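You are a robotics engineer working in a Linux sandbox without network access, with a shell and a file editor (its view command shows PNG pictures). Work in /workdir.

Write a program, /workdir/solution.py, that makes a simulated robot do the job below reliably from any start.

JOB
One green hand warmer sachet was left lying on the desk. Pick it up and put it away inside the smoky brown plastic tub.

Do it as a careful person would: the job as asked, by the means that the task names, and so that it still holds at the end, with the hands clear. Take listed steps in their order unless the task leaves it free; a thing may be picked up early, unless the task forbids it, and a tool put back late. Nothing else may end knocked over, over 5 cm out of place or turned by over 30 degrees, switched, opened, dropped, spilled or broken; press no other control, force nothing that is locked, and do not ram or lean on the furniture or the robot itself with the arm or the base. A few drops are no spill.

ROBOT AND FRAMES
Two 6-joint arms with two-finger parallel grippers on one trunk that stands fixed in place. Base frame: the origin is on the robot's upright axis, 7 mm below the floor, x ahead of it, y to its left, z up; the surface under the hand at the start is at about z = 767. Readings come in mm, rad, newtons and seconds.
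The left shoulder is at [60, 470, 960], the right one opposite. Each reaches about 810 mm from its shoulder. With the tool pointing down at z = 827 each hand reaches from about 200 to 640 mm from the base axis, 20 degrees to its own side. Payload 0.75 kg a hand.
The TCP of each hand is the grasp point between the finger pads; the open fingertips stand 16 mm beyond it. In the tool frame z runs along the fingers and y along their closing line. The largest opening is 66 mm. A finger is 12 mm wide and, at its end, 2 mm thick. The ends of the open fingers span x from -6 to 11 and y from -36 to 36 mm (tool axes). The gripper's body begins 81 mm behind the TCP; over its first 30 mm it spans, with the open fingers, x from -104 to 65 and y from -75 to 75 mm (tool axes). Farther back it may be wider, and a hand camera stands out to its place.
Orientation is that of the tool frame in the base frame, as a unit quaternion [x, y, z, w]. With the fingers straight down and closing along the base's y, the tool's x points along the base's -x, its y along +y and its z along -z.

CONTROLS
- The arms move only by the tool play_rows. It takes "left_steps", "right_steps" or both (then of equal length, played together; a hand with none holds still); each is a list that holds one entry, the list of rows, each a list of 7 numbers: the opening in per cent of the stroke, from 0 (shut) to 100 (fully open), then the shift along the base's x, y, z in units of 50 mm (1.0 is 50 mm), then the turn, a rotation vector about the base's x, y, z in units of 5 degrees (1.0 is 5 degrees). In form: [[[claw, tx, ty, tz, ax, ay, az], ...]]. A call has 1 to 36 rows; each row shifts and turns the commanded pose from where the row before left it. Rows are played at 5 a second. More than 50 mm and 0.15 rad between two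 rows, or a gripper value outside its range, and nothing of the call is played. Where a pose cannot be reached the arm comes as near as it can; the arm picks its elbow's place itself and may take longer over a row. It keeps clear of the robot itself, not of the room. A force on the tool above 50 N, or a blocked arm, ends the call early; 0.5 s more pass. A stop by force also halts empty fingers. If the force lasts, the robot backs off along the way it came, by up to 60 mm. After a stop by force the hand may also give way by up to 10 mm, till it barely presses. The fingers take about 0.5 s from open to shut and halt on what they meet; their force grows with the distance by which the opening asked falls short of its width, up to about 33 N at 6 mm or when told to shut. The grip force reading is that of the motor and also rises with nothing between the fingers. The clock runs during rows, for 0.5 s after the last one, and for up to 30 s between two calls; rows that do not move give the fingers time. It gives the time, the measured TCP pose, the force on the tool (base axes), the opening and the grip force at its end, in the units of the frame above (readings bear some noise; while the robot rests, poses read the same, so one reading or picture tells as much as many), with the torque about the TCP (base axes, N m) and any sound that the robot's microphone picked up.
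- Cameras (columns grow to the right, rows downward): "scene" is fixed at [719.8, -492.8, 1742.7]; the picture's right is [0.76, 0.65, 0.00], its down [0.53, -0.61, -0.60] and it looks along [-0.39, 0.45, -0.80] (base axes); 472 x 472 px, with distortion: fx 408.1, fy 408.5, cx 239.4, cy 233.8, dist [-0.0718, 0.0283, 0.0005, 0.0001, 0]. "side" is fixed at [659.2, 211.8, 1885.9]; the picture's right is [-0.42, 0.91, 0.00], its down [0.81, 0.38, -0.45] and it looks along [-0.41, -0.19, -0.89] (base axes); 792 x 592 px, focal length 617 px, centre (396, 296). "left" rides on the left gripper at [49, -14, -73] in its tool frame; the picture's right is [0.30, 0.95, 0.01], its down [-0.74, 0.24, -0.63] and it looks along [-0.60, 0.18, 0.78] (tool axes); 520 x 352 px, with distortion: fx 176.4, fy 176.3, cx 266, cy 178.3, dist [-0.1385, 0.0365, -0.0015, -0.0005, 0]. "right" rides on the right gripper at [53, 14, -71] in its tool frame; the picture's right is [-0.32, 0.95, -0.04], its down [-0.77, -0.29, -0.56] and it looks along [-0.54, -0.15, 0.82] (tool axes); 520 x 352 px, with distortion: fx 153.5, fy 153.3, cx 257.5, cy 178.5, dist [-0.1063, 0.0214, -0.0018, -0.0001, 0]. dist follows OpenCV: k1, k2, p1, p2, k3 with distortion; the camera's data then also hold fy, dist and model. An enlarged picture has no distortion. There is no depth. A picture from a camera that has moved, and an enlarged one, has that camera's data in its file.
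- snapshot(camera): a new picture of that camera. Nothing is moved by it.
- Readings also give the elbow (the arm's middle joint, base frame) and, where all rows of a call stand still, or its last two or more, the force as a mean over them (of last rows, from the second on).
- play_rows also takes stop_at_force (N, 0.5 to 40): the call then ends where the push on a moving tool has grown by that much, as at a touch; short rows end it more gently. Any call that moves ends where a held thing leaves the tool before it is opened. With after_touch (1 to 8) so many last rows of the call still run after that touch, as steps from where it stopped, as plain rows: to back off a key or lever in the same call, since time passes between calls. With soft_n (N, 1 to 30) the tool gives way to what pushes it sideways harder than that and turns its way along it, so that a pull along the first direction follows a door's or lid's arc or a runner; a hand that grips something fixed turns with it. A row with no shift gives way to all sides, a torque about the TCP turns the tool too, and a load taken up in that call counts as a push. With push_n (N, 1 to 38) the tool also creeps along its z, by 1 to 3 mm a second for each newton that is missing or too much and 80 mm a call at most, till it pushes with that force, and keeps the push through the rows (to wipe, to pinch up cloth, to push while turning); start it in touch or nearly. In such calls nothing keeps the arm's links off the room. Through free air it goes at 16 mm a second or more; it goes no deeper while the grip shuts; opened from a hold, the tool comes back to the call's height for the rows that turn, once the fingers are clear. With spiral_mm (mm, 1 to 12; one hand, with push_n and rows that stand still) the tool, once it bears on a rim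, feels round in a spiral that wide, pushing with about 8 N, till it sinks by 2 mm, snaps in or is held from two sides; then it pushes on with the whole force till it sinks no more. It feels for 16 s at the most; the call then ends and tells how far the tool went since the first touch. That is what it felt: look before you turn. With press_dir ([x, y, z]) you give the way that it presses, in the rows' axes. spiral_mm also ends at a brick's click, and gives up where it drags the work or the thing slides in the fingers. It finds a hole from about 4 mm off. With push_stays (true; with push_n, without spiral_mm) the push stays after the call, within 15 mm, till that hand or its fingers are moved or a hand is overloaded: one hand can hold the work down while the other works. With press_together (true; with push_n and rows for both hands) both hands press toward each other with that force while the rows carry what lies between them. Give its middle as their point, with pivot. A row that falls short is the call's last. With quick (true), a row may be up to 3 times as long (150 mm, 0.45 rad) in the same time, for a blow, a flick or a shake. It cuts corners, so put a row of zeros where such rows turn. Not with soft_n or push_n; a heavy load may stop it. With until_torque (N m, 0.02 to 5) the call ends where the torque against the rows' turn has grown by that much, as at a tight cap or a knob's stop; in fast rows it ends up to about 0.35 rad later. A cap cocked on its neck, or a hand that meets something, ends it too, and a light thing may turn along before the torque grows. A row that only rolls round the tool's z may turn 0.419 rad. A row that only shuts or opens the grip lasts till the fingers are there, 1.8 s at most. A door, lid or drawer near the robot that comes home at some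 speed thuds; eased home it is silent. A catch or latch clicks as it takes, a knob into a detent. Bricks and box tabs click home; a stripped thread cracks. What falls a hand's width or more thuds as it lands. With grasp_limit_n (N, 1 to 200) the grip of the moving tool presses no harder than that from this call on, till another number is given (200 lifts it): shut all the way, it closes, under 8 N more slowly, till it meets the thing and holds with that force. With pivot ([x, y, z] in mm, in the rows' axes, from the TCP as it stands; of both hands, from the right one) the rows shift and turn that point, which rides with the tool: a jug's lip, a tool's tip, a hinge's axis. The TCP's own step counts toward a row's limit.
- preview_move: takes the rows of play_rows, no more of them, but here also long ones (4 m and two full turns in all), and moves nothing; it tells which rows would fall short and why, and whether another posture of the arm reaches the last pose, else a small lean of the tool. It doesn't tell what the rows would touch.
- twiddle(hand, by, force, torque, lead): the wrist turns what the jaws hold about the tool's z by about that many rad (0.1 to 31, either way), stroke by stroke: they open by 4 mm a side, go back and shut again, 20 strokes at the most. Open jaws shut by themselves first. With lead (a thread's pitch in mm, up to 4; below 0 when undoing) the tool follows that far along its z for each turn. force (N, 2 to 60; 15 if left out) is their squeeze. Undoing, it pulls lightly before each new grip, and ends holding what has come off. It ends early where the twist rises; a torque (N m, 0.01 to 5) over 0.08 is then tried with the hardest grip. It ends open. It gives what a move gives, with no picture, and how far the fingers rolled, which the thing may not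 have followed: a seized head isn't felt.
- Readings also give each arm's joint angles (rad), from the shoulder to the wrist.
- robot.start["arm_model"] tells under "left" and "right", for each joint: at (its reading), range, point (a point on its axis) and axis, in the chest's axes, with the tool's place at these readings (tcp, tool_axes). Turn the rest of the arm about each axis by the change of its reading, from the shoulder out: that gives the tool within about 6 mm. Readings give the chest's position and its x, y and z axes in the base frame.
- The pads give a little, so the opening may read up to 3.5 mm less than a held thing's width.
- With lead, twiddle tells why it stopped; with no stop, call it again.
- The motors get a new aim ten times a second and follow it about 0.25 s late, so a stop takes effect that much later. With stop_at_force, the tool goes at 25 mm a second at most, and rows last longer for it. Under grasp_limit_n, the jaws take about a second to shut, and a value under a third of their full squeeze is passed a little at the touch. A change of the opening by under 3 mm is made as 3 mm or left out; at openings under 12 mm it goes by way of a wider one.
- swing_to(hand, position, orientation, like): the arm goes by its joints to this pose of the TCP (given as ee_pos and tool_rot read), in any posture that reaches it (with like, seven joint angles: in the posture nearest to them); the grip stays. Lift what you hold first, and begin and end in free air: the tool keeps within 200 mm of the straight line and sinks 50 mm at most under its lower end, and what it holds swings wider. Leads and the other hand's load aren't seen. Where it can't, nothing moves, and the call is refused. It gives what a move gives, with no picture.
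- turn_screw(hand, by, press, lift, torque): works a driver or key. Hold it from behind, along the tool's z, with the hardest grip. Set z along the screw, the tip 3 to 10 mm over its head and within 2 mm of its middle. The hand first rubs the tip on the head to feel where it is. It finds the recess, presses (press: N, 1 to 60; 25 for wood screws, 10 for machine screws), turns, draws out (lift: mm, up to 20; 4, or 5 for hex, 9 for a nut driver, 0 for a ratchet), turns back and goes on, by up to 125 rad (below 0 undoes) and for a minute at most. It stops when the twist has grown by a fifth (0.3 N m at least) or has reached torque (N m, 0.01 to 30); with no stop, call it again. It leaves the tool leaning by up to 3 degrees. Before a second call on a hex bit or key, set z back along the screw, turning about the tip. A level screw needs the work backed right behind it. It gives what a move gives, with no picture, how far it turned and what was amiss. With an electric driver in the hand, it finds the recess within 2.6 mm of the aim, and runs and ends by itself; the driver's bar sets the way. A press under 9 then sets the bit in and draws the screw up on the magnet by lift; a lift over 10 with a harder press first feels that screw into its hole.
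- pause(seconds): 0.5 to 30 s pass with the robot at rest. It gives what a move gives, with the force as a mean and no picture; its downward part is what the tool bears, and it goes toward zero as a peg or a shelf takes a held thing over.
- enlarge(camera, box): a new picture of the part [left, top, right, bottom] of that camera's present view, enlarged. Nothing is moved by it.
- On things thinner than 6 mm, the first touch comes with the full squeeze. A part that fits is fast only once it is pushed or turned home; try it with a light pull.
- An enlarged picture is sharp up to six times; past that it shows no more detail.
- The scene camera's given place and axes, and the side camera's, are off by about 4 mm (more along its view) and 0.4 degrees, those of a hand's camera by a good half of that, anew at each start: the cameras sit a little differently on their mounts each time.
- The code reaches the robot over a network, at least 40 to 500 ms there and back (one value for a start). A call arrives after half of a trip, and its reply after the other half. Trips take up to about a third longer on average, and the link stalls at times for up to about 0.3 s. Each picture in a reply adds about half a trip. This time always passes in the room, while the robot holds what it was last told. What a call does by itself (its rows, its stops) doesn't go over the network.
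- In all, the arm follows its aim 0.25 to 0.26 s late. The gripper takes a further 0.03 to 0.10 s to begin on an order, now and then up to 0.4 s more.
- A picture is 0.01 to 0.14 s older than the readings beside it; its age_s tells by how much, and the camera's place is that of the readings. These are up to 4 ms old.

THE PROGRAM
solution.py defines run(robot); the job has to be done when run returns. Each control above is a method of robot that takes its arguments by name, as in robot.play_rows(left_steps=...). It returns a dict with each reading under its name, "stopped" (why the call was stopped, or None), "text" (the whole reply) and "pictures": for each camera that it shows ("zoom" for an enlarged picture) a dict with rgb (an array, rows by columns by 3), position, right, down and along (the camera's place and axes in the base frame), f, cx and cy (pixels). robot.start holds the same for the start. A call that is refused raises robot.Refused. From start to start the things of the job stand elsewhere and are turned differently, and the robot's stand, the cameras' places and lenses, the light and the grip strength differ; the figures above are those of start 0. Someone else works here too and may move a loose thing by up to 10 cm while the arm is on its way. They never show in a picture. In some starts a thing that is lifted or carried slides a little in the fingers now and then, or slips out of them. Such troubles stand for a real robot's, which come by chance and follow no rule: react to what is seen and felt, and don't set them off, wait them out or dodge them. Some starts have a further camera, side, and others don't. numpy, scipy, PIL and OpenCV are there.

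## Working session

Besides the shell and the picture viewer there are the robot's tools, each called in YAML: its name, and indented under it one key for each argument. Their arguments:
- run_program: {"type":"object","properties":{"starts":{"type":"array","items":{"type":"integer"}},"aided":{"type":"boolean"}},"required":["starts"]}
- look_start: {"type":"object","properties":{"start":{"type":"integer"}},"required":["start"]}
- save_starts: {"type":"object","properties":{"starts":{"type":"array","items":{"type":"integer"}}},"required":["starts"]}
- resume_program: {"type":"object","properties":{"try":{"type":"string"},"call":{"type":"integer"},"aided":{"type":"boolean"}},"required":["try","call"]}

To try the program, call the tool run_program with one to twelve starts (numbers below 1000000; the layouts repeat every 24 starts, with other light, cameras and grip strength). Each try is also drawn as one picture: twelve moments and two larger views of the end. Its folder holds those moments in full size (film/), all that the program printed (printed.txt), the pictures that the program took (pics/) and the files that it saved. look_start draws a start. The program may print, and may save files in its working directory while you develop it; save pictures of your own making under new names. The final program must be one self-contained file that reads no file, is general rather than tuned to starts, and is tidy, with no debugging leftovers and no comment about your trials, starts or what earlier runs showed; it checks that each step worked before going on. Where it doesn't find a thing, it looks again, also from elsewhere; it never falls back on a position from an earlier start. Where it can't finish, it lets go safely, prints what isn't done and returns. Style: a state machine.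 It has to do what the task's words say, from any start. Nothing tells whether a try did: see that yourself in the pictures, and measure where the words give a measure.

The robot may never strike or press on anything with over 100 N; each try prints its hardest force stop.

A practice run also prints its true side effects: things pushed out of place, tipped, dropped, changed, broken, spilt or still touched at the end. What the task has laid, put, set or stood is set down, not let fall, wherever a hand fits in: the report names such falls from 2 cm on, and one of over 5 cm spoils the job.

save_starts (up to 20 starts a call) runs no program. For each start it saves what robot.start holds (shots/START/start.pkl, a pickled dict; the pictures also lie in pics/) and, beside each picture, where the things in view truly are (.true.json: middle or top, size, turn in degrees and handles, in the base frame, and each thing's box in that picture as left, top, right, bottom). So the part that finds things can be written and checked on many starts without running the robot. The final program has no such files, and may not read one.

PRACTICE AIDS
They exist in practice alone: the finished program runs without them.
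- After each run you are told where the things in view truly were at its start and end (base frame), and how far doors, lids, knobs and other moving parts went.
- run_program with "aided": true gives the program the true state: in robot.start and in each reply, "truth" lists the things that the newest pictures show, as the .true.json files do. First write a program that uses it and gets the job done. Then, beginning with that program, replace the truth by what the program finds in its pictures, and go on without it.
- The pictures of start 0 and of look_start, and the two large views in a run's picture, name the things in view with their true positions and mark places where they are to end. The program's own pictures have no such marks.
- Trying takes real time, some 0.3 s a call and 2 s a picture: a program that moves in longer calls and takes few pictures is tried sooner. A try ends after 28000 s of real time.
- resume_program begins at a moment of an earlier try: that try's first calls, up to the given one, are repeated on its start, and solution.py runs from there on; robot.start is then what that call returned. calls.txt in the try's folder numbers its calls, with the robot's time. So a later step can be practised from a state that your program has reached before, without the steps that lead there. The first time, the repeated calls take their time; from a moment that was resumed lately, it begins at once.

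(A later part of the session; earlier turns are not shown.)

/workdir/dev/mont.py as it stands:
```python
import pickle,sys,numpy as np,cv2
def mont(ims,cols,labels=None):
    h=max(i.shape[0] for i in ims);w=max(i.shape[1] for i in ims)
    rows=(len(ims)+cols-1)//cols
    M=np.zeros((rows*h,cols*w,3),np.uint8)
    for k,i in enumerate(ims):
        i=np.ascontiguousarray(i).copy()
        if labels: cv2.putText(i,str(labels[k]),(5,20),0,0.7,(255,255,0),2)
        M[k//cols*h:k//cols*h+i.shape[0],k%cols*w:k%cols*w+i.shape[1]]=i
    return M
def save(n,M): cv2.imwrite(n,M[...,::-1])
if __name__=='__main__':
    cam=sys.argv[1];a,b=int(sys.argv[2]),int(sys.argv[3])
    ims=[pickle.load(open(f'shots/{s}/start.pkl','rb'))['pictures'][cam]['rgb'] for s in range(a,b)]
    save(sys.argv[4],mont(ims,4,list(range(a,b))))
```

```bash
cd /workdir && cat src/b_vision.py; cat dev/wrap.py; cat dev/build.sh
```

```text
# ------------------------------------------------------------------ vision

SLIDES = grid(range(-98, 99, 7), range(-98, 99, 7), [0], [0], [0], [0])
Sighting = namedtuple("Sighting", "pose score")


class View:
    """A picture with its camera model and maps of colour ratios."""

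    def __init__(self, picture):
        self.eye = np.array(picture["position"], float)
        self.axes = np.array([picture["right"], picture["down"], picture["along"]], float)
        self.focal = np.array([picture["f"], picture.get("fy", picture["f"])], float)
        self.centre = np.array([picture["cx"], picture["cy"]], float)
        self.dist = np.array(picture.get("dist", np.zeros(5)), float)
        smooth = cv2.GaussianBlur(np.asarray(picture["rgb"], np.float32), (0, 0), 0.9)
        red, green, blue = np.moveaxis(np.log(smooth + 6), 2, 0)
        self.size = np.array(green.shape[::-1])
        bright = green >= np.median(green)
        self.light, self.green, self.brown = (
            m - np.median(m[bright]) for m in (green, green - red, red - blue))

    def turn(self, turn, pivot):
        self.eye, self.axes = pivot + turn.apply(self.eye - pivot), turn.apply(self.axes)

    def pixels(self, points):
        """Pixels of points (..., 3); NaN where a point is out of sight."""
        local = (points - self.eye) @ self.axes.T
        depth = np.maximum(local[..., 2], 1e-3)
        x, y = local[..., 0] / depth, local[..., 1] / depth
        k1, k2, p1, p2, k3 = self.dist
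        r2 = x * x + y * y
        gain = 1 + r2 * (k1 + r2 * (k2 + r2 * k3))
        uv = np.stack([x * gain + 2 * p1 * x * y + p2 * (r2 + 2 * x * x),
                       y * gain + 2 * p2 * x * y + p1 * (r2 + 2 * y * y)], -1)
        uv = uv * self.focal + self.centre
        uv[(r2 > 8) | ((uv < 0) | (uv > self.size - 1)).any(-1)] = np.nan
        return uv

    def on_plane(self, pixels, height):
        """Where the rays through the pixels meet a level plane."""
        matrix = np.array([[self.focal[0], 0, self.centre[0]],
                           [0, self.focal[1], self.centre[1]], [0, 0, 1]])
        flat = cv2.undistortPointsIter(np.asarray(pixels, float).reshape(-1, 1, 2), matrix,
                                       self.dist, None, None, (cv2.TERM_CRITERIA_COUNT, 30, 0))
        rays = np.c_[flat[:, 0], np.ones(len(flat))] @ self.axes
        return self.eye + rays * ((height - self.eye[2]) / np.minimum(rays[:, 2:], -0.05))

    def sample(self, image, points):
        """Values of a map at points (n, m, 3); NaN where out of sight."""
        uv = np.nan_to_num(self.pixels(points), nan=-9).astype(np.float32)
        return cv2.remap(image, uv, None, cv2.INTER_LINEAR, borderValue=(np.nan,) * 4)


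class Patch:
    """A green region of a view, laid onto a level plane."""

    def __init__(self, view, points, height):
        self.view, self.outline = view, hull(points[:, :2])
        m = cv2.moments(self.outline)
        area = max(m["m00"], 1e-6)
        self.centre = np.array([m["m10"] / area, m["m01"] / area, height])
        self.share = area / np.prod(SACHET_SIZE)
        self.span = 2 * cv2.minEnclosingCircle(self.outline)[1]

    def extent(self, direction):
        """How far the patch reaches from its centre along a direction."""
        return ((self.outline - self.centre[:2]) @ direction[:2]).max()

    def depths(self, points):
        """How far inside each side of the outline the points lie."""
        sides = np.roll(self.outline, -1, 0) - self.outline
        normals = np.c_[sides[:, 1], -sides[:, 0]] / np.linalg.norm(sides, axis=1, keepdims=True)
        return (self.outline * normals).sum(1) - np.asarray(points)[..., :2] @ normals.T

    def edge(self, direction, inset=0.0):
        """How far a ray from the centre runs before it comes within inset of the outline."""
        gaps = self.depths(self.centre)
        rates = gaps - self.depths(self.centre + direction)
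        return ((gaps - inset)[rates > 0] / rates[rates > 0]).min()

    def matched_to(self, whole):
        """This close view of the sachet, corrected by the whole of it as it was seen before.

        What the picture's edge cuts off is filled in; else the size tells the plane's height.
        """
        body, centre = grid(range(-80, 81, 4), range(-80, 81, 4), [0]), self.centre
        body = body[whole.depths(whole.centre + body).min(1) > 0]
        for _ in range(12):
            seen = ~np.isnan(self.view.pixels(centre + body)[:, 0])
            centre = self.centre - body[seen].sum(0) / max(seen.sum(), 1)
        if seen.mean() < 0.93 and self.share < 0.93 * whole.share:
            return Patch(whole.view, whole.outline + (centre - whole.centre)[:2], centre[2])
        eye, drop = self.view.eye, self.view.eye[2] - centre[2]
        scale = np.clip(np.sqrt(whole.share / self.share), 1 - 15 / drop, 1 + 12 / drop)
        return Patch(self.view, eye[:2] + scale * (self.outline - eye[:2]), eye[2] - scale * drop)


def green_mask(view):
    mask = (view.green > 0.10) & (view.green + view.brown > -0.02) & (view.light > -1.1)
    mask = cv2.morphologyEx(mask.astype(np.uint8), cv2.MORPH_OPEN, np.ones((3, 3)))
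    return cv2.morphologyEx(mask, cv2.MORPH_CLOSE, np.ones((5, 5)))


def green_patches(view, height):
    """The green regions of a view; pieces that fit into one sachet are joined."""
    mask = green_mask(view)
    contours, _ = cv2.findContours(mask, cv2.RETR_EXTERNAL, cv2.CHAIN_APPROX_NONE)
    patches = []
    for contour in sorted(contours, key=cv2.contourArea, reverse=True)[:12]:
        inside = (cv2.fillPoly(np.zeros_like(mask), [contour], 1) & mask) > 0
        if cv2.contourArea(contour) < 25:
            continue
        pale = np.percentile(view.green[inside], 75) < 0.14
        yellowish = np.median((view.green + view.brown)[inside]) > 0.5
        if pale or yellowish:
            continue
        piece = Patch(view, view.on_plane(contour[:, 0], height), height)
        for i, patch in enumerate(patches):
            joined = Patch(view, np.vstack([patch.outline, piece.outline]), height)
            if joined.span < 1.15 * np.hypot(*SACHET_SIZE) and joined.share < 1.25:
                patches[i] = joined
                break
        else:
            patches.append(piece)
    return patches


def likeliest_sachet(views, height, expected, anywhere):
    """The patch most like the sachet. Near the expected place a crumpled one will do."""
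    def rating(patch):
        fit = min(patch.share, 1 / patch.share)
        if expected is not None and np.linalg.norm(level(patch.centre - expected)) < 170:
            return fit + 0.4
        return fit if anywhere else 0

    patches = [patch for view in views for patch in green_patches(view, height)
               if patch.span < 200 and 150 < patch.centre[0] < 900 and abs(patch.centre[1]) < 1100]
    return max((patch for patch in patches if rating(patch) > 0.5), key=rating, default=None)


def green_shift(before, after):
    """The share of the green that differs between two views, where no dark finger hides it."""
    lit = (np.minimum(before.light, after.light) > -0.8).astype(np.uint8)
    a, b = (green_mask(view) & cv2.erode(lit, np.ones((5, 5))) for view in (before, after))
    return cv2.erode(a ^ b, np.ones((3, 3))).sum() / ((a | b).sum() + 200)


def green_at(view, point):
    """Whether the view shows something green right at a point."""
    around = point + grid(*[range(-8, 9, 2)] * 3)
    return np.mean(view.sample(view.green, around[None]) > 0.14) > 0.02


def bare_share(patch, spot):
    """How much of the ground round a spot looks like the desk beside the patch."""
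    view = patch.view
    ring = about_z(np.linspace(0, 2 * np.pi, 24, endpoint=False)).apply([1, 0, 0])
    beside = view.sample(view.brown, (patch.centre + 80 * ring)[None])
    around = spot + np.multiply.outer([20, 40, 60], ring)
    if np.isnan(beside).all():
        return 0.0
    like_desk = abs(view.sample(view.brown, around) - np.nanmedian(beside)) < 0.05
    return np.mean(like_desk | (view.sample(view.green, around) > 0.10))


def spaced_along(corners, height, count):
    """Evenly spaced points on a level counter-clockwise loop, and their outward normals."""
    corners = np.vstack([corners, corners[:1]])
    arc = np.r_[0, np.cumsum(np.linalg.norm(np.diff(corners, axis=0), axis=1))]
    at = np.linspace(0, arc[-1], count, endpoint=False)
    points = np.c_[np.interp(at, arc, corners[:, 0]), np.interp(at, arc, corners[:, 1]),
                   np.full(count, height)]
    normals = np.cross(np.roll(points, -1, 0) - np.roll(points, 1, 0), UP)
    return points, normals / np.linalg.norm(normals, axis=1, keepdims=True)


def wall_edges(tub, eye):
    """Where the tub's walls end as seen from eye, with normals away from them (tub frame).

    These are the tub's outline and the border of its paler floor.
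    """
    eye, rim_height, foot = tub.to_local(eye), TUB_HEIGHT - 2, rounded_outline(*TUB_FOOT)
    foot_at_rim = eye[:2] + (foot - eye[:2]) * (1 - rim_height / eye[2])
    outline, outward = spaced_along(hull(np.vstack([rounded_outline(*TUB_RIM), foot_at_rim])),
                                    rim_height, 90)
    on_handle = rounded_distance(*outline.T[:2], *TUB_HANDLES) < 0
    outline[on_handle, 0] = np.sign(outline[on_handle, 0]) * TUB_HANDLES[0]
    floor, to_wall = spaced_along(foot, 2, 50)
    inside = ((floor - eye) * to_wall).sum(1) > 0
    return np.vstack([outline, floor[inside]]), np.vstack([outward, -1.5 * to_wall[inside]])


def tub_scores(view, tub, changes, pivot, gap):
    """For each change of pose, how much of the walls' edges is browner and darker on the wall.

    A change is a shift and a rotation vector about the pivot.
    """
    points, normals = wall_edges(tub, view.eye)
    turns = Rot.from_rotvec(changes[:, 3:]).as_matrix().transpose(0, 2, 1)
    origins = pivot + changes[:, None, :3]
    maps = np.dstack([view.brown, view.light, view.green])
    wall, beside = (view.sample(maps, (tub.to_base(points + side * normals) - pivot) @ turns + origins)
                    for side in (-gap, gap))
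    browner = np.clip((wall[..., 0] - beside[..., 0]) / 0.10, -0.5, 1)
    darker = np.clip((beside[..., 1] - wall[..., 1]) / 0.20, 0, 1)
    usable = ((beside[..., 1] > -0.9) & (wall[..., 1] > -1.2)
              & (np.maximum(wall[..., 2], beside[..., 2]) < 0.18))
    return np.where(usable, browner * (0.4 + 0.6 * darker), 0).mean(1)


def fit_tub(view, tub, pivot, spread, caution=0.0):
    """Refine the tub's pose by a narrowing random search."""
    rng = np.random.default_rng(0)
    mean, cov = np.zeros(6), 1.5 * np.eye(6)
    for gap in np.geomspace(10, 3, 12):
        trials = rng.multivariate_normal(mean, cov, 1200)
        scores = tub_scores(view, tub, trials * spread, pivot, gap)
        best = np.argsort(caution * (trials ** 2).sum(1) - scores)[:60]
        mean, cov = trials[best].mean(0), 1.5 * np.cov(trials[best].T) + 1e-3 * np.eye(6)
    shift, turn = np.split(mean * spread, 2)
    return Sighting(tub.turned(Rot.from_rotvec(turn), pivot).shifted(shift), scores[best].mean())


def search_tub(view, desk):
    """The upright tub that best explains a view."""
    xs, ys = np.arange(150, 950, 6), np.arange(-900, 900, 6)
    cells = grid(xs, ys, [desk + 0.7 * TUB_HEIGHT]).reshape(len(xs), len(ys), 3)
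    not_pink = view.green + view.brown > 0
    brown = np.nan_to_num(view.sample(np.clip(view.brown, 0, 0.4) * not_pink, cells))
    blobs = cv2.GaussianBlur(brown, (0, 0), 7) - 0.7 * cv2.GaussianBlur(brown, (0, 0), 25)
    found, slides = [], SLIDES[::2]
    for _ in range(3):
        spot = cells.reshape(-1, 3)[blobs.argmax()]
        blobs[np.linalg.norm(cells - spot, axis=2) < 130] = -1
        for yaw in np.radians(np.arange(0, 180, 9)):
            tub = Pose(level(spot) + desk * UP, about_z(yaw))
            scores = tub_scores(view, tub, slides, tub.p, 8)
            found.append(Sighting(tub.shifted(slides[scores.argmax(), :3]), scores.max()))
    found.sort(key=lambda sighting: -sighting.score)
    return max((fit_tub(view, tub, tub.p, [6, 6, 0, 0, 0, 0.06]) for tub, _ in found[:3]),
               key=lambda sighting: sighting.score)


def tub_has_moved(views_and_tubs):
    """Whether the views fit the tub better somewhere else than where each saw it before."""
    scores = np.mean([tub_scores(view, tub, SLIDES, tub.p, 6) for view, tub in views_and_tubs], 0)
    stayed = np.linalg.norm(SLIDES, axis=1) < 12
    return scores[~stayed].max() > scores[stayed].max() + 0.03


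def lies_in(tub, patch):
    """Whether the patch lies on the tub's floor or leans on the inside of a wall."""
    ray = patch.view.eye - patch.centre
    x, y, _ = tub.to_local(patch.centre + np.outer([0, 20, 40], ray / ray[2])).T
    return rounded_distance(x, y, *TUB_FOOT).min() < 8


# ======== development wrapper (logging only; not part of the final program)
import pickle,time
LOG=open('log.txt','w')
np.set_printoptions(precision=1,suppress=True,linewidth=200)
def log(*a): print(*a,file=LOG,flush=True)
class Spy:
    def __init__(s,r):
        s.r=r;s.start=dict(r.start);s.Refused=r.Refused;s.T={};s.n=0;s.note(r.start)
        if NOSIDE: s.start['pictures']={k:v for k,v in r.start['pictures'].items() if k!='side'}
    def note(s,r):
        for t in r.get('truth') or []: s.T[t['name']]=t
    def __getattr__(s,n):
        def f(**k):
            r=getattr(s.r,n)(**k);s.note(r);s.n+=1
            for a in('right','left'):
              if n=='play_rows' and a+'_steps' in k:
                log('   ',s.n,a[0],r['time_s'],np.array(k[a+'_steps'][0])[:,1:4].sum(0)*50,'->',r[a+'_ee_pos'],'F',r[a+'_force']+[r[a+'_joint angles'][3]],'w',r[a+'_width'],r[a+'_gripper_force'],('HELD!' if 'held thing' in (r['stopped'] or '') else (r['stopped'] or '')[:90]),*(['S',s.T.get('hand warmer sachet',{}).get('centre'),'T',s.T.get('smoky brown tub',{}).get('centre')] if s.T else []))
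            return r
        return f
REC=[];PATH=[]
def _wrap(name):
    f=getattr(Job,name)
    def g(self):
        log(name.upper());PATH.append(name[:3] if name!='look_around' else 'LOOK');t=self.trouble;self.trouble=None
        try: r=f(self)
        finally:
            if self.trouble: log('  FAIL',self.trouble);PATH.append('!')
            else: self.trouble=t
        if name in('carry','aim','enter') and self.place is not None: log('  place',self.tub.to_local(self.place.p),np.degrees(self.arm.coordinates(self.place)[3:]),'desk %.0f tubz %.0f'%(self.desk,self.tub.p[2]))
        if name=='choose_arm': PATH.append(self.arm.side[0].upper())
        if name=='lower': log('  AT',self.tub.to_local(self.arm.pose.p),'over desk %.0f'%(self.arm.pose.p[2]-self.desk));PATH.append('%.0f'%(self.arm.pose.p[2]-self.desk))
        if name in('approach','align') and self.grasp: log('  grasp',self.grasp.pose.p,np.degrees(self.arm.coordinates(self.grasp.pose)[3:]),self.grasp.end,'err',self.arm.pose.p-self.grasp.pose.p)
        if EXTRA and name in('lower',): self.arm.look()
        c=self.robot.T.get('hand warmer sachet',{}).get('corners')
        if c and name in('enter','lower'): log('  tail',self.arm.pose.p[2]-np.array(c)[:,2],'lowest',np.array(c)[:,2].min()-self.desk)
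        return r
    if name!='give_up': setattr(Job,name,g)
for _s in State:
    if _s is not State.DONE: _wrap(_s.name.lower())
_fs,_st,_ft,_mv=Job.find_sachet,Job.sight_tub,search_tub,tub_has_moved
_gs=green_shift
def green_shift(a,b):
    r=_gs(a,b);log('  shift %.2f'%r);PATH.append('%.2f'%r);return r
def fs(self,*v,**k):
    p=_fs(self,*v,**k)
    log('  sachet',self.robot.n,*([p.centre,'share %.2f'%p.share,'tips',p.depths(self.arm.pose.to_base([[0,-30,0],[0,30,0]])).min(1)] if p else [None]));return p
def st(self,view,*a,**k):
    t0=self.tub;s0=self.arm.pose.R;REC.append((self.robot.n,tuple(self.arm.pose),tuple(t0),view.eye,view.axes,a))
    sc=_st(self,view,*a,**k)
    log('  SIGHT',self.robot.n,sc,'%.2f'%tub_scores(view,self.tub,np.zeros((1,6)),self.tub.p,3)[0],self.tub.p-t0.p,'yaw',np.degrees((self.tub.R*t0.R.inv()).as_rotvec())[2].round(1),'skew',np.degrees((self.arm.pose.R*s0.inv()).as_rotvec()),'abs',self.tub.p);return sc
def search_tub(v,d):
    r=_ft(v,d);log('  tub',r.pose.p,'%.0f'%np.degrees(heading(r.pose.R.apply([1,0,0]))),'%.2f'%r.score);return r
def tub_has_moved(x):
    r=_mv(x);st=np.linalg.norm(SLIDES,axis=1)<12;S=[tub_scores(v,t,SLIDES,t.p,6) for v,t in x]
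    log('  moved',r,*['%.2f/%.2f%s'%(s[st].max(),s[~st].max(),SLIDES[s.argmax(),:2].astype(int)) for s in S]);return r
Job.find_sachet,Job.sight_tub=fs,st
def run(robot):
    try: Job(Spy(robot)).run()
    finally: pickle.dump(REC,open('rec.pkl','wb'));log('PATH',*PATH);print(*PATH)
#!/bin/bash
# usage: build.sh final | build.sh NOSIDE EXTRA
cd /workdir
if [ "$1" = final ]; then cat src/[a-e]_*.py > solution.py; else (cat src/[a-e]_*.py; echo "NOSIDE=$1;EXTRA=$2"; cat dev/wrap.py $3) > solution.py; fi
python -m py_compile solution.py && wc -l solution.py
```

```bash
cd /workdir && sed -n '/^LOWER/,$p' runs/051_start423/log.txt | cut -c1-210 | head -90; ls runs/051_start423 runs/051_start423/pics | head -80
```

```text
LOWER
  moved False 0.59/0.39[0 0] 0.49/0.33[0 0]
    54 r 72.9 [ -0.7   0.7 -56.8] -> [412.3, 0.2, 816.9] F [2.2, 4.0, 6.8, 0.766] w 7.8 0.5  S [434.0, 15.0, 802.0] T [425.0, -4.0, 830.0]
  AT [ 3.9 -0.6 36. ] over desk 34
  tail [  5. -41. -32.  24.] lowest 9.7675480309872
RELEASE
    55 r 74.0 [0. 0. 0.] -> [411.3, -1.1, 811.5] F [-17.4, -23.1, 2.1, 0.761] w 11.7 0.0  S [435.0, 13.0, 799.0] T [425.0, -4.0, 830.0]
    56 r 75.2 [0. 0. 0.] -> [411.1, -1.4, 810.1] F [7.3, 10.4, 4.7, 0.764] w 21.8 0.1  S [435.0, 13.0, 801.0] T [425.0, -4.0, 830.0]
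    57 r 76.4 [0. 0. 0.] -> [411.6, -1.9, 810.1] F [-6.4, -6.9, 2.2, 0.766] w 33.8 0.0  S [438.0, 13.0, 803.0] T [425.0, -4.0, 830.0]
    58 r 77.4 [0. 0. 0.] -> [411.7, -1.9, 810.2] F [-11.0, -14.0, 2.2, 0.766] w 45.7 0.0  S [444.0, 8.0, 805.0] T [425.0, -3.0, 830.0]
    59 r 78.5 [0. 0. 0.] -> [411.7, -2.2, 809.9] F [6.6, 9.6, 4.4, 0.766] w 59.8 0.1  S [451.0, 4.0, 805.0] T [427.0, -3.0, 830.0]
DRAW_OUT
    61 r 80.0 [0. 0. 0.] -> [411.9, -2.3, 809.9] F [-14.6, -19.8, 1.9, 0.766] w 29.9 0.1  S [436.0, 13.0, 805.0] T [427.0, -3.0, 830.0]
  shift 0.66
    63 r 81.6 [ 3.2 -0.2  4.1] -> [416.3, -3.2, 814.4] F [-17.4, -23.1, 1.5, 0.752] w 29.9 0.1  S [444.0, 9.0, 809.0] T [427.0, -3.0, 830.0]
    64 r 83.5 [0. 0. 0.] -> [416.2, -3.2, 814.4] F [-15.1, -22.4, 2.5, 0.752] w 1.2 32.9  S [433.0, 17.0, 809.0] T [427.0, -3.0, 830.0]
  FAIL the sachet is caught on a finger
RELEASE
    65 r 89.3 [0. 0. 0.] -> [416.2, -3.2, 814.4] F [-15.8, -21.2, 2.3, 0.752] w 12.2 0.0  S [435.0, 16.0, 809.0] T [427.0, -3.0, 830.0]
    66 r 90.2 [0. 0. 0.] -> [416.3, -3.2, 814.4] F [-15.9, -21.1, 1.8, 0.752] w 22.3 0.0  S [437.0, 15.0, 810.0] T [430.0, -2.0, 830.0]
    67 r 91.4 [0. 0. 0.] -> [416.3, -3.3, 814.4] F [-15.5, -21.9, 2.6, 0.752] w 34.2 0.2  S [442.0, 11.0, 811.0] T [431.0, -1.0, 830.0]
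    68 r 92.5 [0. 0. 0.] -> [416.4, -3.3, 814.4] F [-16.1, -21.7, 2.2, 0.752] w 46.1 0.1  S [447.0, 9.0, 812.0] T [433.0, 0.0, 830.0]
    69 r 93.7 [0. 0. 0.] -> [416.6, -3.4, 814.0] F [-17.6, -25.0, 0.8, 0.75] w 60.2 0.0  S [447.0, 6.0, 814.0] T [433.0, 1.0, 830.0]
DRAW_OUT
    71 r 95.2 [0. 0. 0.] -> [416.7, -3.5, 814.0] F [-0.2, -0.6, 3.3, 0.75] w 30.1 0.1  S [436.0, 9.0, 815.0] T [433.0, 1.0, 830.0]
  shift 0.58
    73 r 96.9 [-1.6  1.  10. ] -> [413.9, -4.2, 816.5] F [-13.6, -19.0, -2.4, 0.742] w 30.1 0.0  S [431.0, 8.0, 816.0] T [433.0, 1.0, 830.0]
    74 r 98.9 [0. 0. 0.] -> [413.5, -4.3, 816.8] F [-12.6, -19.2, -0.2, 0.74] w 1.5 33.1  S [420.0, 13.0, 814.0] T [433.0, 1.0, 830.0]
  FAIL the sachet is caught on a finger
RELEASE
    75 r 100.0 [0. 0. 0.] -> [413.6, -3.8, 816.8] F [4.4, 5.6, 0.2, 0.74] w 11.6 0.0  S [425.0, 12.0, 815.0] T [433.0, 1.0, 830.0]
    76 r 101.2 [0. 0. 0.] -> [413.2, -3.9, 817.0] F [-14.5, -18.5, -2.3, 0.74] w 21.4 0.1  S [426.0, 9.0, 816.0] T [433.0, 1.0, 830.0]
    77 r 102.3 [0. 0. 0.] -> [414.0, -4.7, 817.1] F [0.1, 0.3, 0.4, 0.74] w 33.5 0.0  S [429.0, 7.0, 816.0] T [433.0, 1.0, 830.0]
    78 r 103.5 [0. 0. 0.] -> [414.7, -3.3, 820.7] F [-6.0, -8.4, 1.9, 0.728] w 45.6 0.0  S [433.0, 6.0, 815.0] T [433.0, 1.0, 830.0]
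    79 r 104.7 [0. 0. 0.] -> [414.8, -2.8, 820.2] F [9.0, 12.2, 3.3, 0.73] w 59.5 0.0  S [437.0, 5.0, 814.0] T [433.0, 1.0, 830.0]
DRAW_OUT
    81 r 106.2 [0. 0. 0.] -> [414.5, -2.8, 818.8] F [10.7, 13.5, 2.4, 0.733] w 29.6 0.1  S [432.0, 10.0, 815.0] T [433.0, 1.0, 830.0]
  shift 0.62
    83 r 107.9 [ 0.6  0.3 15.2] -> [414.2, -3.7, 827.0] F [-10.4, -14.4, -4.2, 0.707] w 29.6 0.0  S [432.0, 9.0, 815.0] T [433.0, 1.0, 830.0]
    84 r 109.9 [0. 0. 0.] -> [414.4, -3.7, 825.1] F [16.5, 21.7, 0.0, 0.712] w 0.9 32.4  S [423.0, 14.0, 813.0] T [433.0, 1.0, 830.0]
  FAIL the sachet is caught on a finger
RELEASE
    85 r 111.0 [0. 0. 0.] -> [414.2, -3.9, 824.7] F [17.6, 23.1, -0.5, 0.714] w 11.9 0.1  S [424.0, 11.0, 812.0] T [433.0, 1.0, 830.0]
    86 r 112.0 [0. 0. 0.] -> [414.1, -3.8, 824.1] F [17.2, 24.3, -0.3, 0.716] w 21.9 0.1  S [419.0, 14.0, 811.0] T [433.0, 1.0, 830.0]
    87 r 113.2 [0. 0. 0.] -> [413.9, -4.1, 823.6] F [17.0, 24.2, 0.4, 0.717] w 34.0 0.1  S [413.0, 17.0, 810.0] T [433.0, 1.0, 830.0]
    88 r 114.3 [0. 0. 0.] -> [413.9, -4.1, 823.6] F [16.9, 23.0, -1.5, 0.717] w 45.9 0.1  S [412.0, 16.0, 812.0] T [433.0, 1.0, 830.0]
    89 r 115.5 [0. 0. 0.] -> [413.9, -4.1, 823.6] F [17.4, 23.6, -1.3, 0.717] w 59.8 0.0  S [405.0, 19.0, 811.0] T [433.0, 1.0, 830.0]
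DRAW_OUT
    90 r 116.8 [ 0.   0.  20.4] -> [412.3, -6.1, 832.6] F [-1.0, -1.9, -9.6, 0.691] w 59.8 0.1  S [405.0, 5.0, 813.0] T [433.0, 1.0, 830.0]
    92 r 118.3 [0. 0. 0.] -> [413.0, -6.1, 834.2] F [-2.3, -3.7, -9.2, 0.686] w 29.9 0.0  S [416.0, 7.0, 813.0] T [433.0, 1.0, 830.0]
  shift 0.51
    94 r 120.1 [2.1 3.6 9.8] -> [416.0, -1.7, 845.4] F [11.0, 15.5, -3.6, 0.689] w 29.9 0.1  S [420.0, 16.0, 815.0] T [433.0, 1.0, 830.0]
    95 r 122.0 [0. 0. 0.] -> [415.5, -2.0, 845.5] F [-3.0, -5.4, -2.1, 0.703] w 1.5 32.8  S [425.0, 14.0, 820.0] T [433.0, 1.0, 830.0]
  FAIL the sachet is caught on a finger
RELEASE
    96 r 123.2 [0. 0. 0.] -> [416.0, -1.4, 849.3] F [-6.5, -8.4, -6.6, 0.691] w 11.6 0.6  S [423.0, 4.0, 815.0] T [433.0, 1.0, 830.0]
    97 r 124.3 [0. 0. 0.] -> [416.0, -1.4, 849.3] F [7.5, 9.8, -2.6, 0.691] w 21.6 0.0  S [427.0, 5.0, 815.0] T [433.0, 1.0, 830.0]
    98 r 125.5 [0. 0. 0.] -> [416.0, -1.4, 849.3] F [7.3, 9.2, -2.1, 0.691] w 33.7 0.0  S [431.0, 4.0, 814.0] T [433.0, 1.0, 830.0]
    99 r 126.6 [0. 0. 0.] -> [416.1, -1.4, 849.3] F [7.1, 10.4, -2.6, 0.691] w 45.6 0.2  S [435.0, 3.0, 813.0] T [433.0, 1.0, 830.0]
    100 r 127.8 [0. 0. 0.] -> [416.1, -1.4, 849.3] F [8.1, 10.8, -4.0, 0.691] w 59.7 0.0  S [431.0, -5.0, 813.0] T [433.0, 1.0, 830.0]
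DRAW_OUT
    102 r 129.5 [0. 0. 0.] -> [416.1, -1.5, 849.3] F [8.1, 10.4, -2.1, 0.691] w 29.6 0.1  S [425.0, 1.0, 814.0] T [433.0, 1.0, 830.0]
  shift 0.61
    104 r 131.0 [-1.  -1.   4.7] -> [415.8, -2.0, 849.3] F [4.5, 4.9, -6.5, 0.691] w 29.6 0.0  S [425.0, 1.0, 814.0] T [433.0, 1.0, 830.0]
    105 r 132.9 [0. 0. 0.] -> [415.8, -2.2, 851.7] F [-2.7, -4.8, -0.8, 0.682] w 1.0 32.5  S [419.0, 5.0, 814.0] T [433.0, 1.0, 830.0]
  FAIL the sachet is caught on a finger
RELEASE
    106 r 134.1 [0. 0. 0.] -> [415.8, -2.2, 851.7] F [9.2, 11.1, -5.5, 0.682] w 12.1 0.0  S [420.0, 8.0, 813.0] T [433.0, 1.0, 830.0]
    107 r 135.2 [0. 0. 0.] -> [415.3, -1.8, 851.7] F [18.4, 25.6, -1.8, 0.682] w 22.1 0.1  S [417.0, 11.0, 813.0] T [433.0, 1.0, 830.0]
    108 r 136.2 [0. 0. 0.] -> [415.4, -1.7, 852.4] F [-5.5, -7.3, -7.4, 0.681] w 34.2 0.0  S [414.0, 13.0, 812.0] T [433.0, 1.0, 830.0]
    109 r 137.3 [0. 0. 0.] -> [415.5, -1.6, 852.6] F [-5.3, -6.8, -7.3, 0.681] w 46.1 0.0  S [412.0, 16.0, 811.0] T [433.0, 1.0, 830.0]
    110 r 138.5 [0. 0. 0.] -> [415.5, -1.7, 852.6] F [17.7, 22.7, -2.0, 0.681] w 60.2 0.1  S [409.0, 18.0, 810.0] T [433.0, 1.0, 830.0]
DRAW_OUT
    112 r 140.0 [0. 0. 0.] -> [415.5, -1.7, 852.6] F [17.3, 23.7, -2.0, 0.681] w 30.1 0.0  S [417.0, 14.0, 811.0] T [433.0, 1.0, 830.0]
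  shift 0.51
    114 r 141.8 [-0.4 -0.8 11.4] -> [414.4, -2.9, 858.2] F [-0.6, -1.8, -8.5, 0.661] w 30.1 0.1  S [417.0, 15.0, 812.0] T [433.0, 1.0, 830.0]
    115 r 143.8 [0. 0. 0.] -> [415.0, -2.9, 859.6] F [5.0, 6.8, -1.0, 0.661] w 0.9 32.6  S [425.0, 7.0, 813.0] T [433.0, 1.0, 830.0]
  FAIL the sachet is caught on a finger
    117 r 146.9 [ -1.7  -2.3 132.7] -> [417.7, 0.5, 992.9] F [10.8, 15.4, -0.3, 0.574] w 1.2 32.6  S [431.0, 15.0, 947.0] T [433.0, 1.0, 830.0]
    118 r 154.7 [ 191.  -214.6 -176.4] -> [605.8, -214.6, 846.8] F [3.9, 1.8, 5.7, 1.004] w 0.2 33.6  S [614.0, -208.0, 799.0] T [433.0, 1.0, 830.0]
    119 r 156.4 [  2.3   0.  -30.6] -> [603.9, -217.7, 810.3] F [-3.4, -2.9, 0.1, 0.915] w 0.0 25.0 HELD! S [618.0, -188.0, 774.0] T [433.0, 1.0, 830.0]
    120 r 157.6 [4.2 3.1 6. ] -> [607.6, -216.3, 815.6] F [-17.6, -10.9, -0.7, 0.897] w 0.0 24.4  S [618.0, -188.0, 774.0] T [433.0, 1.0, 830.0]
    121 r 159.9 [0. 0. 0.] -> [607.9, -216.4, 815.8] F [-6.5, -4.1, 0.0, 0.895] w 59.7 0.1  S [618.0, -188.0, 774.0] T [433.0, 1.0, 830.0]
    122 r 163.3 [ -2.4  -1.1 177.1] -> [610.4, -213.2, 976.2] F [22.0, 12.5, 1.4, 0.764] w 59.7 0.2  S [618.0, -188.0, 774.0] T [433.0, 1.0, 830.0]
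    123 r 164.4 [-4.9 -4.3 16.6] -> [606.0, -216.7, 995.5] F [28.6, 16.9, 5.7, 0.826] w 59.7 0.1  S [618.0, -188.0, 774.0] T [433.0, 1.0, 830.0]
    124 r 168.8 [-323.6 -253.1  150.5] -> [285.0, -470.5, 1172.4] F [11.2, 1.5, 7.9, 1.578] w 59.7 0.1  S [618.0, -188.0, 774.0] T [433.0, 1.0, 830.0]
PATH sur cho R app ali cho R app ali tou pin lif car aim ent low 34 rel dra 0.66 ! rel dra 0.58 ! rel dra 0.62 ! rel dra 0.51 ! rel dra 0.61 ! rel dra 0.51 !
runs/051_start423:
calls.txt
film
film.png
log.txt
pics
printed.txt
rec.pkl
solution.py

runs/051_start423/pics:
000_left.json
000_left.png
000_right.json
000_right.png
000_scene.json
000_scene.png
000_side.json
000_side.png
001_scene.json
001_scene.png
002_side.json
002_side.png
006_right.json
006_right.png
008_scene.json
008_scene.png
009_side.json
009_side.png
011_right.json
011_right.png
012_scene.json
012_scene.png
013_side.json
013_side.png
019_right.json
019_right.png
020_scene.json
020_scene.png
021_side.json
021_side.png
023_right.json
023_right.png
024_scene.json
024_scene.png
025_side.json
025_side.png
027_right.json
027_right.png
028_scene.json
028_scene.png
029_side.json
029_side.png
035_right.json
035_right.png
042_right.json
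042_right.png
043_scene.json
043_scene.png
044_side.json
044_side.png
048_right.json
048_right.png
049_right.json
049_right.png
050_scene.json
050_scene.png
051_side.json
051_side.png
053_right.json
053_right.png
054_right.json
054_right.png
055_scene.json
055_scene.png
056_side.json
056_side.png
058_right.json
058_right.png
059_scene.json
```

```bash
cd /workdir && ls runs/051_start423/pics | grep png | tail -22; cat dev/mr.py; python dev/mr.py 3 352 'runs/051_start423/pics/0[5-9]*_right.png' 'runs/051_start423/pics/1[01]*_right.png'
```

```text
050_scene.png
051_side.png
053_right.png
054_right.png
055_scene.png
056_side.png
058_right.png
059_scene.png
060_side.png
068_right.png
070_right.png
080_right.png
083_right.png
092_right.png
094_right.png
105_right.png
107_right.png
116_right.png
119_right.png
128_right.png
130_right.png
133_right.png
import sys,glob,os; sys.path.insert(0,'/workdir/dev')
from mont import *
cols=int(sys.argv[1]);H=int(sys.argv[2]);fs=[f for a in sys.argv[3:] for f in sorted(glob.glob(a))]
ims=[cv2.imread(f)[...,::-1] for f in fs]
ims=[cv2.resize(i,None,fx=H/i.shape[0],fy=H/i.shape[0],interpolation=cv2.INTER_AREA) for i in ims]
save('/workdir/dev/m.png',mont(ims,cols,[f.split('/')[1].split('start')[-1]+':'+os.path.basename(f)[:-4] for f in fs]))
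```

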